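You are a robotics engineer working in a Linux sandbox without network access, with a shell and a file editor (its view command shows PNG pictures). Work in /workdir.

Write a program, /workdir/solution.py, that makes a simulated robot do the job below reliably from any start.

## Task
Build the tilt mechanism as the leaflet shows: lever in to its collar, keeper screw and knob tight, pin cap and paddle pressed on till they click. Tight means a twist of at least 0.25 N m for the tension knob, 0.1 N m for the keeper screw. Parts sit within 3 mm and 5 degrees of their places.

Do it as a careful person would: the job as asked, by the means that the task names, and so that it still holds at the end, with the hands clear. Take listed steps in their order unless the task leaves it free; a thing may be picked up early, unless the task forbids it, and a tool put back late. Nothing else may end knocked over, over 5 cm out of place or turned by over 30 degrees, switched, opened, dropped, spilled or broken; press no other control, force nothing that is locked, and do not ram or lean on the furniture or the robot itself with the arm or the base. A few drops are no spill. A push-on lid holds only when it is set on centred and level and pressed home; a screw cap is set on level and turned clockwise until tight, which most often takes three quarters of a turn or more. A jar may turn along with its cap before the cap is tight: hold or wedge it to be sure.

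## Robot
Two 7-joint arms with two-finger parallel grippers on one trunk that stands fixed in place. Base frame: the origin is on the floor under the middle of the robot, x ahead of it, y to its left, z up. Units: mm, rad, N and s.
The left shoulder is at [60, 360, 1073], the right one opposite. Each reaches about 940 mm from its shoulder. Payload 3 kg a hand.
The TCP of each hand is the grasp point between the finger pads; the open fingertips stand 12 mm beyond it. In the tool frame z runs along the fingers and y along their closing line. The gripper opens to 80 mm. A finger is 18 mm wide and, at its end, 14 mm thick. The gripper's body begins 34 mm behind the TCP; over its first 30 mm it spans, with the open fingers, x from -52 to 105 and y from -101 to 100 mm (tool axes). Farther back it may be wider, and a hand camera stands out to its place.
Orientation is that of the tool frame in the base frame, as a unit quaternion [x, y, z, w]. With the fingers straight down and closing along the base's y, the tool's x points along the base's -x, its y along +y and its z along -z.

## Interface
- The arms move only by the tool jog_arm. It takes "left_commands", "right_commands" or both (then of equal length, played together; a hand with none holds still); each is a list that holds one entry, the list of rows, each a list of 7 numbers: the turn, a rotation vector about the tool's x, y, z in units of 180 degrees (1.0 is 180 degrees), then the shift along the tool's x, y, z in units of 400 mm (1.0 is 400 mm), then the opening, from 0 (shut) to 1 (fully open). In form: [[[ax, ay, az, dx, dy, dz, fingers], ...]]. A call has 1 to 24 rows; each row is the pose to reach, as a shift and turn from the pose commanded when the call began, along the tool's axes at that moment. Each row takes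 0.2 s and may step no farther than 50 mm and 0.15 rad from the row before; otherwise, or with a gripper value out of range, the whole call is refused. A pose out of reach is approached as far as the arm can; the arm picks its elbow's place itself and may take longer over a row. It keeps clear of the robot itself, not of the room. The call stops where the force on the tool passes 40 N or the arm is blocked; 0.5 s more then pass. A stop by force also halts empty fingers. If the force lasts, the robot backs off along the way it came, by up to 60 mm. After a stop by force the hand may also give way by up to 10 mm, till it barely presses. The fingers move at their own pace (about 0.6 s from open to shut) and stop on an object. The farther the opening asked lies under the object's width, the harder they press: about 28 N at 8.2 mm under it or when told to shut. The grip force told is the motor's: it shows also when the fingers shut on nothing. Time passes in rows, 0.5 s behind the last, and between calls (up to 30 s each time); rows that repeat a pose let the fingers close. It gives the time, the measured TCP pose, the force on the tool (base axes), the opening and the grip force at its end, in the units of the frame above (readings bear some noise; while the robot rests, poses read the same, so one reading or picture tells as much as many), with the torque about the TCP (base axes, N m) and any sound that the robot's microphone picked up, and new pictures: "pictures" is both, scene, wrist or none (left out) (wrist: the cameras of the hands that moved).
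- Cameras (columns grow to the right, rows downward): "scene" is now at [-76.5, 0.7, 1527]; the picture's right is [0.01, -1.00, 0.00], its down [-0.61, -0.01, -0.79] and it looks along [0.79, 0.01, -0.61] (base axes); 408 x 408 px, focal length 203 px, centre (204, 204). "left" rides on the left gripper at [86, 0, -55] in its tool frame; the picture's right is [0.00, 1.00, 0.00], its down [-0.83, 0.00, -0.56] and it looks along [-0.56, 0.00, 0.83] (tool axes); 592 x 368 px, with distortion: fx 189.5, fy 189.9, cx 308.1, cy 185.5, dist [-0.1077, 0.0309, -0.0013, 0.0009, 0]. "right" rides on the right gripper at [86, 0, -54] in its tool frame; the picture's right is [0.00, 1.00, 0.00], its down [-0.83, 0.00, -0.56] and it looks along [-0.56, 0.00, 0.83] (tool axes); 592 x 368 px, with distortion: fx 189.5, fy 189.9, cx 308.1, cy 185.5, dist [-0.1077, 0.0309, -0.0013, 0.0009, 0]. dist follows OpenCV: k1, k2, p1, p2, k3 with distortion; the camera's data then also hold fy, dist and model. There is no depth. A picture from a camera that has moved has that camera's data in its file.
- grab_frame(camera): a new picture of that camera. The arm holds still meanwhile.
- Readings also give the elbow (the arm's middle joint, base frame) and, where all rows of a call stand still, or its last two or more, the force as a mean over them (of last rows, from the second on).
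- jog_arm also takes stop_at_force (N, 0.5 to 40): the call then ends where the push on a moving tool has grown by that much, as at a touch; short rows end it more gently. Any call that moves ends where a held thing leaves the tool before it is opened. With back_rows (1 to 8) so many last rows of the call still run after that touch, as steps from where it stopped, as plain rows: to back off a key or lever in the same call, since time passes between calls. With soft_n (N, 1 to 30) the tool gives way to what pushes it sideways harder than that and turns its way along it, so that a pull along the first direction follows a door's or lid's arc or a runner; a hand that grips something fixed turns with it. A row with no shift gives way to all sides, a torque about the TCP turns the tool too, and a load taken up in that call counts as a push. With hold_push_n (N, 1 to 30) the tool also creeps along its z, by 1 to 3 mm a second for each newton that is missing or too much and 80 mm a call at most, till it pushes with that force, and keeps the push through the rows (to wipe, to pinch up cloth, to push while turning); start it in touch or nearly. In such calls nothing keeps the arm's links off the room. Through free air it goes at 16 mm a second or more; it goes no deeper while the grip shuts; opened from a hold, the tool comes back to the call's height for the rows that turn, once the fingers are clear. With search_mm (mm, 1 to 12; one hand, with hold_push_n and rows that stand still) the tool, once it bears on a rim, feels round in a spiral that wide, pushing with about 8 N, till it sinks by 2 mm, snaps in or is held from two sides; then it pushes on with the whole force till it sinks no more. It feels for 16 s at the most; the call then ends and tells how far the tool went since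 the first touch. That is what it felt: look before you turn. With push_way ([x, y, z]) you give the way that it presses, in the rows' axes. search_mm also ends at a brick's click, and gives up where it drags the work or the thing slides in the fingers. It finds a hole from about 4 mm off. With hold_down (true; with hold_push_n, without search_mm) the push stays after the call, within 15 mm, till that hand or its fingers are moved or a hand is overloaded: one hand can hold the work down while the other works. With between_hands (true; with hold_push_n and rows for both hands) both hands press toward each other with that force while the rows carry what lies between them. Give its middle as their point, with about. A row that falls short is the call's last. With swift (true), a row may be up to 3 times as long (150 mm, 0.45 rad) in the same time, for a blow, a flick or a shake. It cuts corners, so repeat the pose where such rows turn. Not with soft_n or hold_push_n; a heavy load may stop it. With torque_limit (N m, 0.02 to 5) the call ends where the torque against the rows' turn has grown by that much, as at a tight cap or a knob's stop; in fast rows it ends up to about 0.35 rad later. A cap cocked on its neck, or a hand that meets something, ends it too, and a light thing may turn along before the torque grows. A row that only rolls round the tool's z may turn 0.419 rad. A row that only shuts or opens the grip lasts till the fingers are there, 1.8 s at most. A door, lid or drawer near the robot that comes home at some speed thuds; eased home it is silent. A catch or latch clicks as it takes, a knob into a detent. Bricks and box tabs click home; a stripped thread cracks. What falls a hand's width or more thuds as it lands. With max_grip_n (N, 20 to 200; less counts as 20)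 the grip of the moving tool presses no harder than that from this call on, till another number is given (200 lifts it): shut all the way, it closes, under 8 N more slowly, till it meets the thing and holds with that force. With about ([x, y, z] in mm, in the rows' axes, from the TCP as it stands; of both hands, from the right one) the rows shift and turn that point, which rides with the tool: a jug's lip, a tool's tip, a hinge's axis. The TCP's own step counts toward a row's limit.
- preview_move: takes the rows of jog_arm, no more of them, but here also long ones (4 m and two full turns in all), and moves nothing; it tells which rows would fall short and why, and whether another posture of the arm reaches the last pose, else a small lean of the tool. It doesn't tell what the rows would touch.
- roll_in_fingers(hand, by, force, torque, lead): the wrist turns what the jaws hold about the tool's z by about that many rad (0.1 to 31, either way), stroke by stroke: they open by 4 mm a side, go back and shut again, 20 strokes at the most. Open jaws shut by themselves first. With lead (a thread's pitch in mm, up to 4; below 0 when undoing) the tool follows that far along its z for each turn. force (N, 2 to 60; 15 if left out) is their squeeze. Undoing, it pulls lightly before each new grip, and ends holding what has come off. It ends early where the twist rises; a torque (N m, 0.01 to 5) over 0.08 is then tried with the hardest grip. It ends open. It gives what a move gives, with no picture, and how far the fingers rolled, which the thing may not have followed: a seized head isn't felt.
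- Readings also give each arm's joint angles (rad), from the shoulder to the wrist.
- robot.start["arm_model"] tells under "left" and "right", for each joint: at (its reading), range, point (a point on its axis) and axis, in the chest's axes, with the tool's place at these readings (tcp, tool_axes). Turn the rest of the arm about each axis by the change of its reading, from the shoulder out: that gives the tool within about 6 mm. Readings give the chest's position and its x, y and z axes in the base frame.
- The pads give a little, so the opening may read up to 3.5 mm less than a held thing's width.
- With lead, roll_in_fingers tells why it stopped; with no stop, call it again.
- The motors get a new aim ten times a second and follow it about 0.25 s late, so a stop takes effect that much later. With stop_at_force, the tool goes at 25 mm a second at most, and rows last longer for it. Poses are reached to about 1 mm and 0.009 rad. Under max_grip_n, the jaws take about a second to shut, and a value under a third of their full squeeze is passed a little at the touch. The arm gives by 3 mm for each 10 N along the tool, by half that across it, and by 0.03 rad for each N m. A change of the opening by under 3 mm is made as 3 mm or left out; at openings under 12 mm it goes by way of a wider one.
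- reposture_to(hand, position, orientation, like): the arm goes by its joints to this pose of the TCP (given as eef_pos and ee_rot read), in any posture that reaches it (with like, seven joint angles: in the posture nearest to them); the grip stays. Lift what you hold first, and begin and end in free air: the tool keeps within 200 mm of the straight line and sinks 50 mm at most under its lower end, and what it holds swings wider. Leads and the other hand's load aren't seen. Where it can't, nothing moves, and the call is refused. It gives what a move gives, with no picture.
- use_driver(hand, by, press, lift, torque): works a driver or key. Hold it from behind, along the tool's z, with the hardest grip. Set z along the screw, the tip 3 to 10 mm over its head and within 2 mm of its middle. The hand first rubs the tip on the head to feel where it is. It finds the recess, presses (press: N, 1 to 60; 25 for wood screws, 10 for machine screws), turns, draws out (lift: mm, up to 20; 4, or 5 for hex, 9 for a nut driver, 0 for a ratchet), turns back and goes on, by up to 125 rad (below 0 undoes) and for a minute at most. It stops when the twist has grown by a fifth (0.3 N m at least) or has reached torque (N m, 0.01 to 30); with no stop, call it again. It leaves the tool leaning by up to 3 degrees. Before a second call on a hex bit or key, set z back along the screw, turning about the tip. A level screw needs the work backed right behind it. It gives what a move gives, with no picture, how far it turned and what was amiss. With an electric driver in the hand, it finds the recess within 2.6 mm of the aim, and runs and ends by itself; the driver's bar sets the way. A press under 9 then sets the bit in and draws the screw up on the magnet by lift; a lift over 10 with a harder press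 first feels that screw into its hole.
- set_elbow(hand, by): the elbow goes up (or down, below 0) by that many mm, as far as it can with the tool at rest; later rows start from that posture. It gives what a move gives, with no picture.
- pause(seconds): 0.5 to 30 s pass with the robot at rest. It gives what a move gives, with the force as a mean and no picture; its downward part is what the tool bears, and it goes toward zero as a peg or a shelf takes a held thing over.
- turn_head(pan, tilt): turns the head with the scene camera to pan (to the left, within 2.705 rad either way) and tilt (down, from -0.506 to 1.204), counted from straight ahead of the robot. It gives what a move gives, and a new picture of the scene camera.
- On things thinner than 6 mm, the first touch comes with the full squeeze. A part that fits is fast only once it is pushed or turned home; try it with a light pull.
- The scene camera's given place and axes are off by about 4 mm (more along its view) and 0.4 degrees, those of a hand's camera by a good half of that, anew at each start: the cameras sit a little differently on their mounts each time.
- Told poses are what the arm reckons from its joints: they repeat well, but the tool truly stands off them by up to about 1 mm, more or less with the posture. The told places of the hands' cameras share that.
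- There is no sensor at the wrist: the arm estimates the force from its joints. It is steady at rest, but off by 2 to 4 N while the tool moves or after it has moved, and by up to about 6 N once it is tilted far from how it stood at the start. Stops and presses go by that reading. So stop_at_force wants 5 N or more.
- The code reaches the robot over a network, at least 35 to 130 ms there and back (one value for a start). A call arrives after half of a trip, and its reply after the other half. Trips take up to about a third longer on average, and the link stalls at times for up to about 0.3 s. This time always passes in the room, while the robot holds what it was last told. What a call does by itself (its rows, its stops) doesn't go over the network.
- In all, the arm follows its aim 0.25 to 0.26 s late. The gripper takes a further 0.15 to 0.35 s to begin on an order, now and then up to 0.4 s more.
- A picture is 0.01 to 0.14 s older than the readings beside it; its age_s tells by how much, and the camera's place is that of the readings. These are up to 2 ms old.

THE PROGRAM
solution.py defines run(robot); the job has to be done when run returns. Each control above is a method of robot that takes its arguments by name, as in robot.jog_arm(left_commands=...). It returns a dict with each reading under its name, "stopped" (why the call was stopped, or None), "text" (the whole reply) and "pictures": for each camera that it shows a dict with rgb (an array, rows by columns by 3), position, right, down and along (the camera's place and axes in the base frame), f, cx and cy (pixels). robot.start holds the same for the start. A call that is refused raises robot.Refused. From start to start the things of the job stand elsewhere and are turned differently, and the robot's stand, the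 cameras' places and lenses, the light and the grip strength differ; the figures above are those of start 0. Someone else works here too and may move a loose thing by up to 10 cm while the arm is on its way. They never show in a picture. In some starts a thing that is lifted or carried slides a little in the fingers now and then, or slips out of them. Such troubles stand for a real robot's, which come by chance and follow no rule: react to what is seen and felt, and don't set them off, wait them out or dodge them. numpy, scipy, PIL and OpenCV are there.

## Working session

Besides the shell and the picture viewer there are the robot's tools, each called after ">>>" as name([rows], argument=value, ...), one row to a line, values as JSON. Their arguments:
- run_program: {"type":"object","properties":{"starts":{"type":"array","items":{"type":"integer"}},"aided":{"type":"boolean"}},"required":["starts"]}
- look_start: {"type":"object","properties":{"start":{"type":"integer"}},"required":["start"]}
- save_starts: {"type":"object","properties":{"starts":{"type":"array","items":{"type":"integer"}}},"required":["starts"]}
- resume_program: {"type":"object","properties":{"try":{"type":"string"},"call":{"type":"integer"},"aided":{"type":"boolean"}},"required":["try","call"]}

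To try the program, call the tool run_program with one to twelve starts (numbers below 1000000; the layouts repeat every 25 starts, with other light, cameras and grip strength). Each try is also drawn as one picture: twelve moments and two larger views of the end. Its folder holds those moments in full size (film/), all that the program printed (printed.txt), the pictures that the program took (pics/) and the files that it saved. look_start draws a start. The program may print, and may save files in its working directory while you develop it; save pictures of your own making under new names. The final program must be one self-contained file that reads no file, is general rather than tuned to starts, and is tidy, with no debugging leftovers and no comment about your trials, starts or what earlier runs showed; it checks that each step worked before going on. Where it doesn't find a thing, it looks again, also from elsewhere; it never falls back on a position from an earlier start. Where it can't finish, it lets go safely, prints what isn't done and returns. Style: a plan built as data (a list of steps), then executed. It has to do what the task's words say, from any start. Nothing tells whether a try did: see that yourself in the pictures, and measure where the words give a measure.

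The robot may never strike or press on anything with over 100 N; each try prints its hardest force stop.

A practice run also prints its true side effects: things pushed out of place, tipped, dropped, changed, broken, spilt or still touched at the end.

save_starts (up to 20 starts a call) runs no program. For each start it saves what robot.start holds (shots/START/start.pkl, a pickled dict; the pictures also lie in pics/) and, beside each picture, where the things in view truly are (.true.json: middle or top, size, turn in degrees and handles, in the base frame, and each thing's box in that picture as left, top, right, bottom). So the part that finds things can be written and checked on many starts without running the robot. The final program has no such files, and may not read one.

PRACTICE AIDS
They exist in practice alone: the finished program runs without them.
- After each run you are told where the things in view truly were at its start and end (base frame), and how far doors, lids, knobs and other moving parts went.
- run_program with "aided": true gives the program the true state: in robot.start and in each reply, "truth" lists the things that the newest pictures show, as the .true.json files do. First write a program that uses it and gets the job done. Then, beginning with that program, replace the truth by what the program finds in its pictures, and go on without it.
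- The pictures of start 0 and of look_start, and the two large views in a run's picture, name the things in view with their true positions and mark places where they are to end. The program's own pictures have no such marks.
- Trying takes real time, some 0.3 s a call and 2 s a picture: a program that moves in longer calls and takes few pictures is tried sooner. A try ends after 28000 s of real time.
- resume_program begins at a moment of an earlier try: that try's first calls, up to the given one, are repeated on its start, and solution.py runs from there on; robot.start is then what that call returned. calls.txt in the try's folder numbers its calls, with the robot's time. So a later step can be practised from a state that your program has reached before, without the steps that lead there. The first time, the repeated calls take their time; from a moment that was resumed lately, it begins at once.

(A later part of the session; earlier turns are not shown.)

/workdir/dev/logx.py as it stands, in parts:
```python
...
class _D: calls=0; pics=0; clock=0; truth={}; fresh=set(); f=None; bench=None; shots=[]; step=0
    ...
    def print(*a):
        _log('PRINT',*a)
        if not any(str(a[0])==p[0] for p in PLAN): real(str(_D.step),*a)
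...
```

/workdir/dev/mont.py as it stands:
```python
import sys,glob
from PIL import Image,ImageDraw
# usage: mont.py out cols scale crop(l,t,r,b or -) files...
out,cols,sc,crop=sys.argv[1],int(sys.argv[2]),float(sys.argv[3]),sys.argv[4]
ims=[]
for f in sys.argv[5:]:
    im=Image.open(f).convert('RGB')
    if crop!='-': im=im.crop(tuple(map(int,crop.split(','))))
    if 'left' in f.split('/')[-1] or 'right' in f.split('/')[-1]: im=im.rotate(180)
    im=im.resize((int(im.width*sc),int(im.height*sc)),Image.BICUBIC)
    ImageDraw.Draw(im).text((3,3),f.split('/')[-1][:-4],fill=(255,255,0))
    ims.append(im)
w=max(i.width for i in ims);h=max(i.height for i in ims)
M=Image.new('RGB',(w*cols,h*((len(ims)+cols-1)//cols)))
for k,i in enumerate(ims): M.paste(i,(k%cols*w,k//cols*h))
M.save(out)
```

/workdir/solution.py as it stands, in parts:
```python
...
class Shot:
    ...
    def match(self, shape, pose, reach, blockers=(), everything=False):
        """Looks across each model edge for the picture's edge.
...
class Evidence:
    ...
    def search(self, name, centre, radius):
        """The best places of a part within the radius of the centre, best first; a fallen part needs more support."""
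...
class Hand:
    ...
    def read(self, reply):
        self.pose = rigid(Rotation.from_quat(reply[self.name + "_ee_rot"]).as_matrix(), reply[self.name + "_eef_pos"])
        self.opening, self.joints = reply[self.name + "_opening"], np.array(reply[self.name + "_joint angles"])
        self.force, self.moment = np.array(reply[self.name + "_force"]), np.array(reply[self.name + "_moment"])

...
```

```bash
cd /workdir; ls runs/069_start173/pics | tail -42 | tr '\n' ' '; echo; ls runs/069_start163/pics | wc -l; python3 - <<'E'
import re
s=open('solution.py').read()
print(len(s.splitlines()), 'lines; max width', max(map(len,s.splitlines())))
print([l for l in s.splitlines() if re.match(r'(import|from) ',l)])
print([l.strip() for l in s.splitlines() if re.search(r'print\(|truth|open\(|pickle|imwrite|\.save\(',l)])
E
head -30 solution.py
```

```text
682_right.json 682_right.png 692_right.json 692_right.png 721_right.json 721_right.png 730_right.json 730_right.png 732_right.json 732_right.png 734_right.json 734_right.png 736_right.json 736_right.png 739_right.json 739_right.png 747_right.json 747_right.png 753_right.json 753_right.png 755_right.json 755_right.png 758_right.json 758_right.png 770_right.json 770_right.png 789_right.json 789_right.png 795_right.json 795_right.png 816_right.json 816_right.png 818_right.json 818_right.png 820_right.json 820_right.png 824_right.json 824_right.png 832_right.json 832_right.png 843_right.json 843_right.png 
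306
2516 lines; max width 160
['import copy', 'import itertools', 'import re', 'from contextlib import suppress', 'from dataclasses import dataclass, field, replace', 'from functools import cached_property', 'import cv2', 'import numpy as np', 'from scipy.spatial import cKDTree', 'from scipy.spatial.transform import Rotation']
['print(f"  trouble: {trouble}")', 'print(f"  trouble: {error!r}")', 'print("Not done: " + "; ".join(title for title, *_ in steps))', 'print(title)', 'print("The tilt mechanism is built.")']
"""Builds the chair tilt mechanism of the leaflet with two arms and their hand cameras.

Every part has a small solid model. The models are found in the pictures by their edges, they tell the
planner where a hand has room, and they give each part's seat on the plate. The job itself is the list
PLAN at the end of this file. Lengths are in mm, angles in degrees unless named otherwise; poses are 4 x 4.
"""
import copy
import itertools
import re
from contextlib import suppress
from dataclasses import dataclass, field, replace
from functools import cached_property

import cv2
import numpy as np
from scipy.spatial import cKDTree
from scipy.spatial.transform import Rotation


class Trouble(Exception):
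    """Something did not go as planned; the step may be tried again."""


# ---------------------------------------------------------------- poses

X, Y, Z = np.eye(3)


def norm(v):
    return np.linalg.norm(v, axis=-1)
```

```bash
cd /workdir; export OMP_NUM_THREADS=1; ls runs/069_start173/pics/*.png | tail -42 | xargs -n1 basename | tr '\n' ' '; python3 dev/mont.py tmp/p173.png 5 0.6 - $(ls runs/069_start173/pics/*.png | tail -40 | head -35); echo; ls runs/069_start163/pics/*.png | xargs -n1 basename | tail -70 | tr '\n' ' '
```

```text
603_right.png 606_right.png 609_right.png 611_right.png 613_right.png 615_right.png 617_right.png 621_right.png 629_right.png 638_right.png 640_right.png 643_right.png 655_right.png 660_right.png 666_right.png 668_right.png 670_right.png 672_right.png 674_right.png 677_right.png 679_right.png 682_right.png 692_right.png 721_right.png 730_right.png 732_right.png 734_right.png 736_right.png 739_right.png 747_right.png 753_right.png 755_right.png 758_right.png 770_right.png 789_right.png 795_right.png 816_right.png 818_right.png 820_right.png 824_right.png 832_right.png 843_right.png 
390_right.png 399_right.png 402_right.png 405_right.png 407_right.png 410_right.png 417_right.png 425_right.png 428_right.png 431_right.png 435_right.png 443_right.png 451_right.png 453_right.png 455_right.png 457_right.png 461_right.png 467_right.png 470_left.png 482_left.png 490_left.png 494_left.png 501_left.png 507_left.png 519_left.png 526_right.png 528_right.png 532_left.png 534_left.png 536_left.png 540_left.png 548_left.png 552_right.png 561_right.png 563_left.png 573_left.png 577_left.png 584_left.png 587_left.png 595_left.png 598_left.png 604_left.png 608_left.png 614_left.png 617_left.png 623_left.png 626_left.png 633_left.png 636_left.png 642_left.png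 645_left.png 651_left.png 655_left.png 657_right.png 667_right.png 673_right.png 675_right.png 677_right.png 679_right.png 682_right.png 684_right.png 687_right.png 700_right.png 705_right.png 723_right.png 725_right.png 727_right.png 731_right.png 741_right.png 751_right.png 
```

View /workdir/tmp/p173.png

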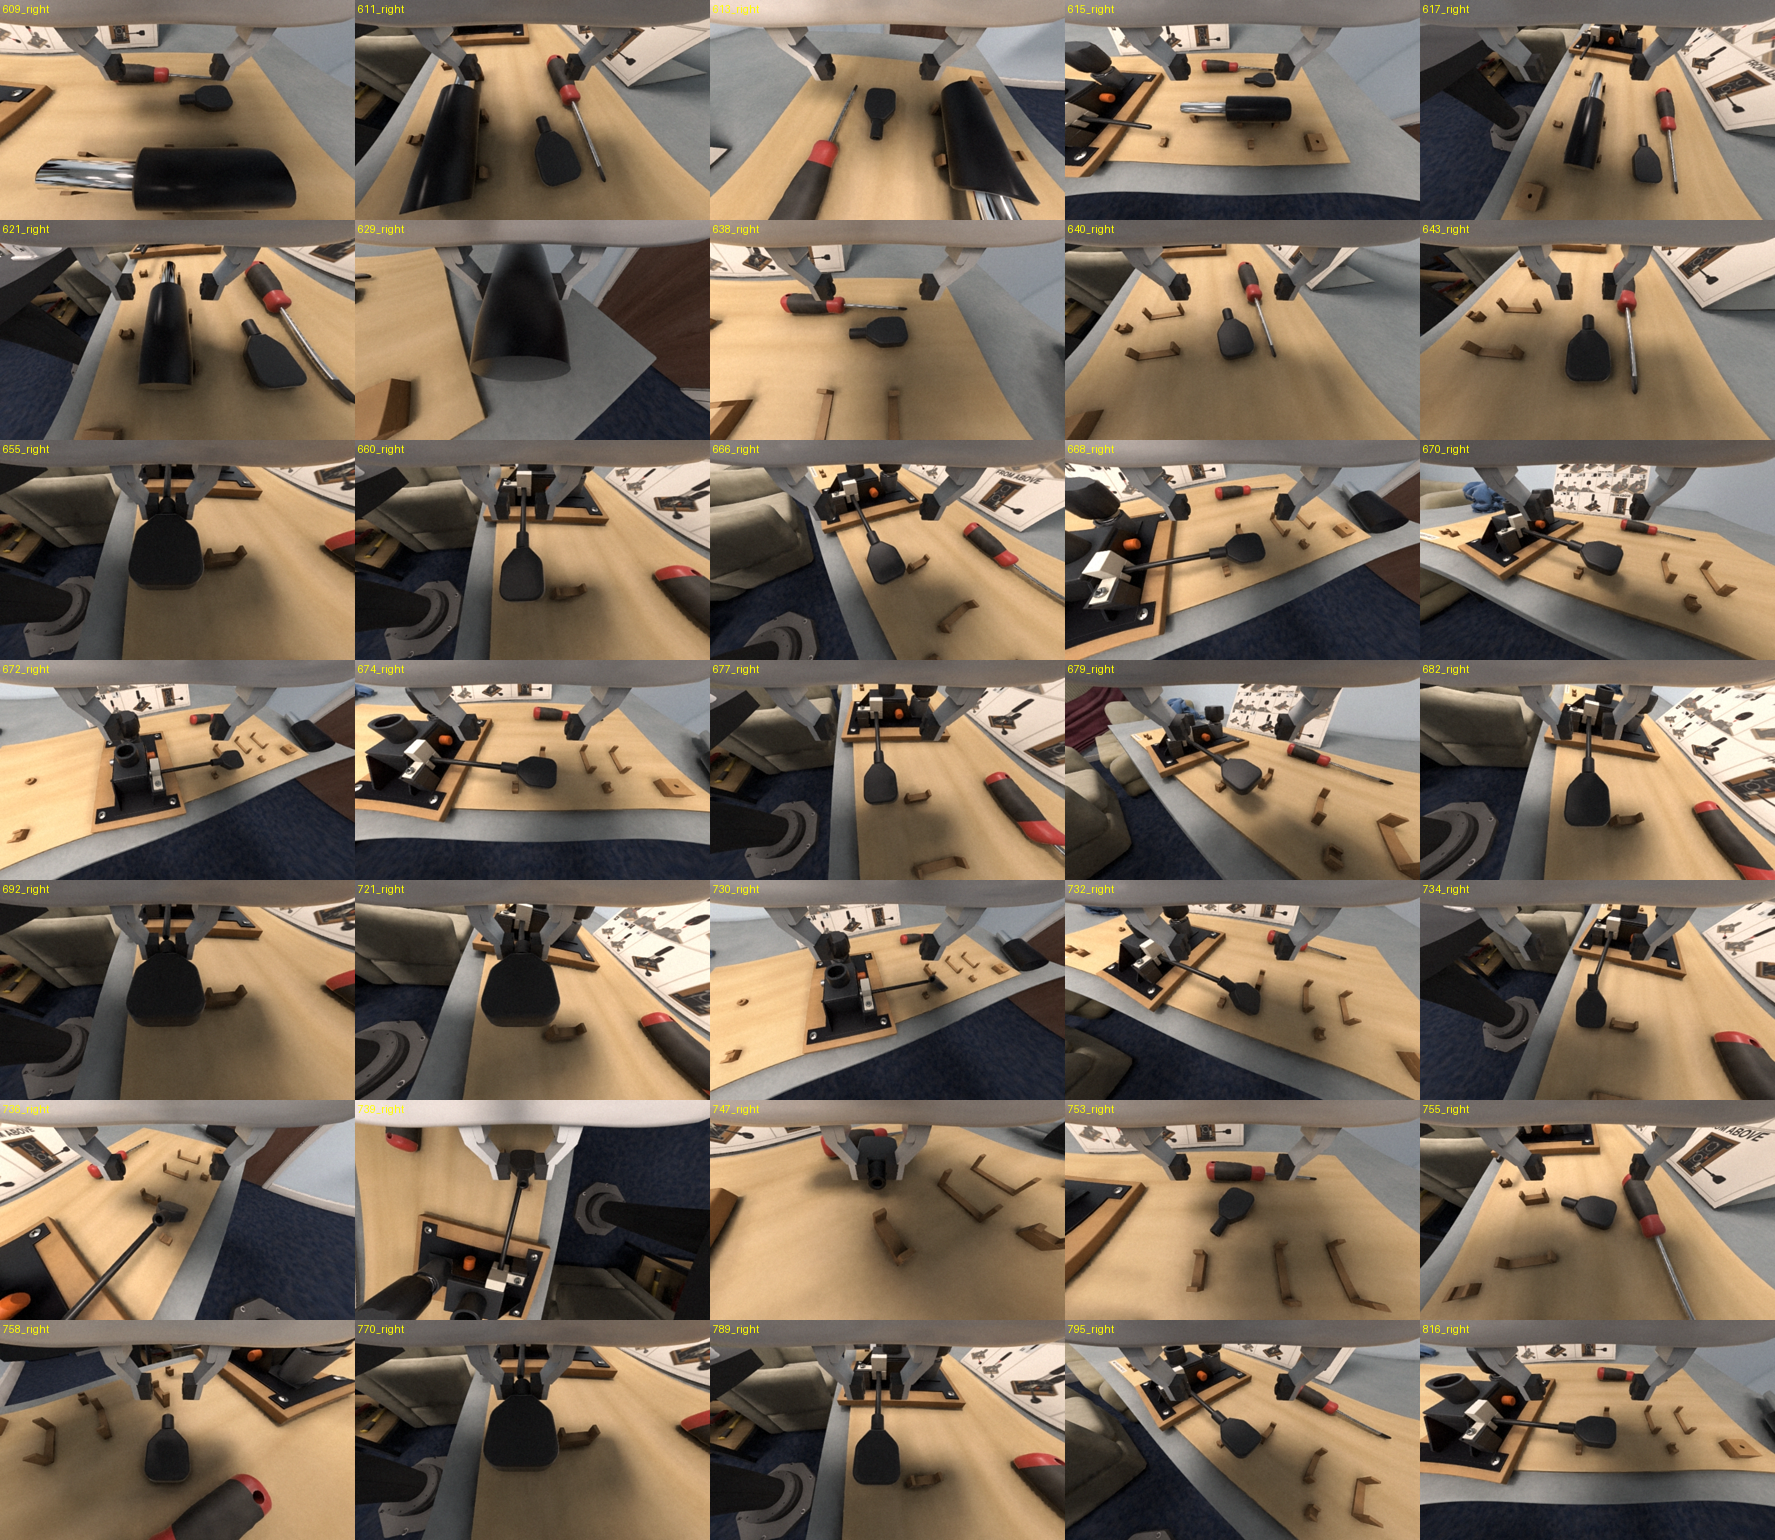

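```bash
cd /workdir; export OMP_NUM_THREADS=1; P=runs/069_start163/pics; python3 dev/mont.py tmp/p163.png 4 0.6 - $P/490_left.png $P/494_left.png $P/501_left.png $P/507_left.png $P/519_left.png $P/526_right.png $P/528_right.png $P/532_left.png $P/534_left.png $P/536_left.png $P/540_left.png $P/548_left.png; for s in 167 169 172 165 171; do echo $s $(ls runs/069_start$s/pics/*.png | xargs -n1 basename | sed 's/.png//; s/_right/r/; s/_left/l/' | awk '{n=$1+0} n>330 && n<600' | tr '\n' ' '); done
```

```text
167 331l 338l 350l 354r 356r 358r 362r 368r 383r 386r 388r 391r 399r 407r 410r 413r 416r 419r 428r 434r 437r 440r 443r 449r 457r 460r 463r 467r 475r 509r 515r 518r 521r 524r 528r 535r 542r 545r 548r 552r 560r 593r
169 341l 345r 347r 349r 353r 359r 369r 372r 374r 377r 385r 393r 396r 399r 402r 406r 415r 448r 454r 458r 461r 464r 468r 476r 504r 506r 508r 510r 514r 520r 523l 536l 540l 546l 549l 556l 559l 565l 568l 574l 577l 584l 587l 595l 598l
172 334l 341l 345l 347l 351l 356l 364l 376l 379r 382r 384r 388r 394r 402r 406r 408r 411r 419r 427r 431r 434r 436r 439r 445r 452r 455r 460r 464r 472r 505r 511r 515r 518r 521r 525r 533r 550r 552r 554r 556r 558r 562r 568r 572l 583l 587l 593l 596l
165 337l 349l 353r 355r 357r 361r 367r 376r 379r 381r 384r 391r 424r 430r 433r 435r 438r 445r 467r 470r 473r 477r 481r 488r 495r 498r 502r 506r 514r 527r 529r 531r 533r 537r 543r 546l 556l 561l 567l 570l 576l 579l 586l 592l
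171 331l 339l 346l 349l 352l 354l 357l 363l 370l 372l 374l 377l 385l 397l 400r 403r 405r 409r 415r 424r 427r 429r 432r 438r 444r 446r 448r 452r 459r 491r 497r 500r 502r 505r 513r 520r 523r 526r 528r 531r 540r 547r 550r 554r 557r 565r 572r 575r 579r 583r 592r
```

View /workdir/tmp/p163.png

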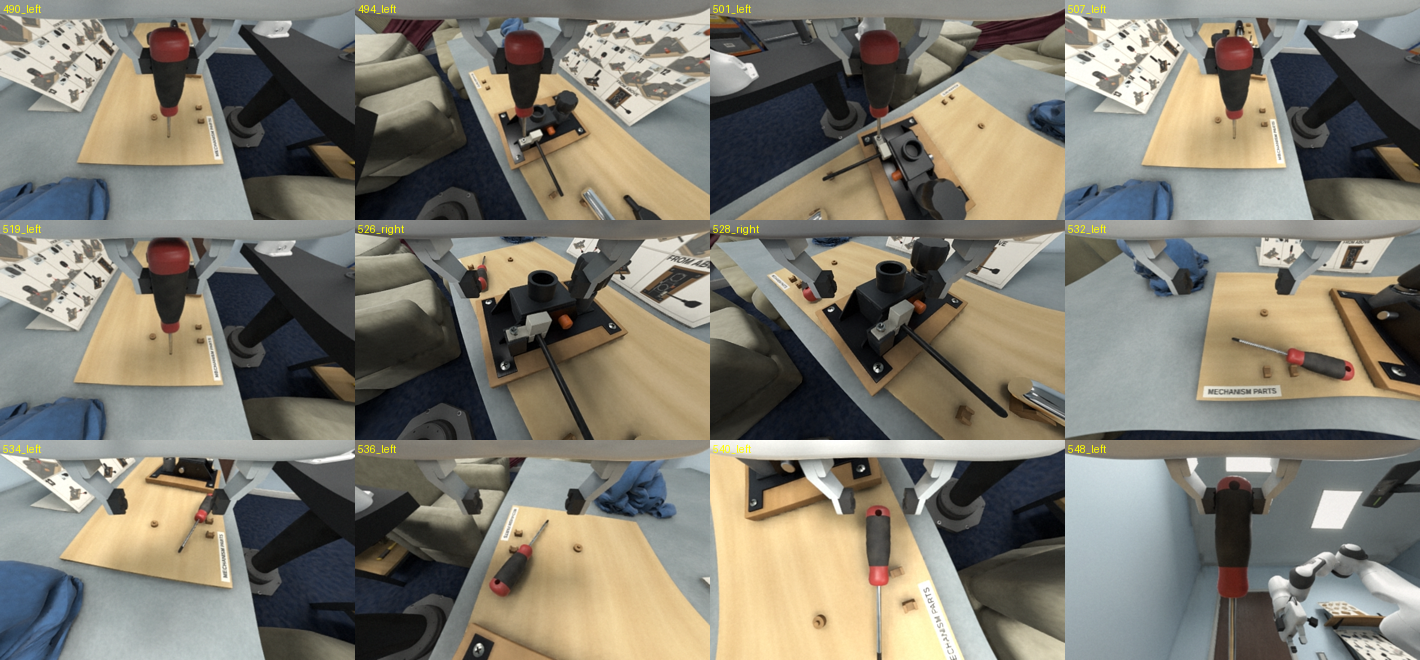

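```bash
cd /workdir; cmp solution.py runs/069_start162/solution.py && echo unchanged
```

```text
unchanged
```

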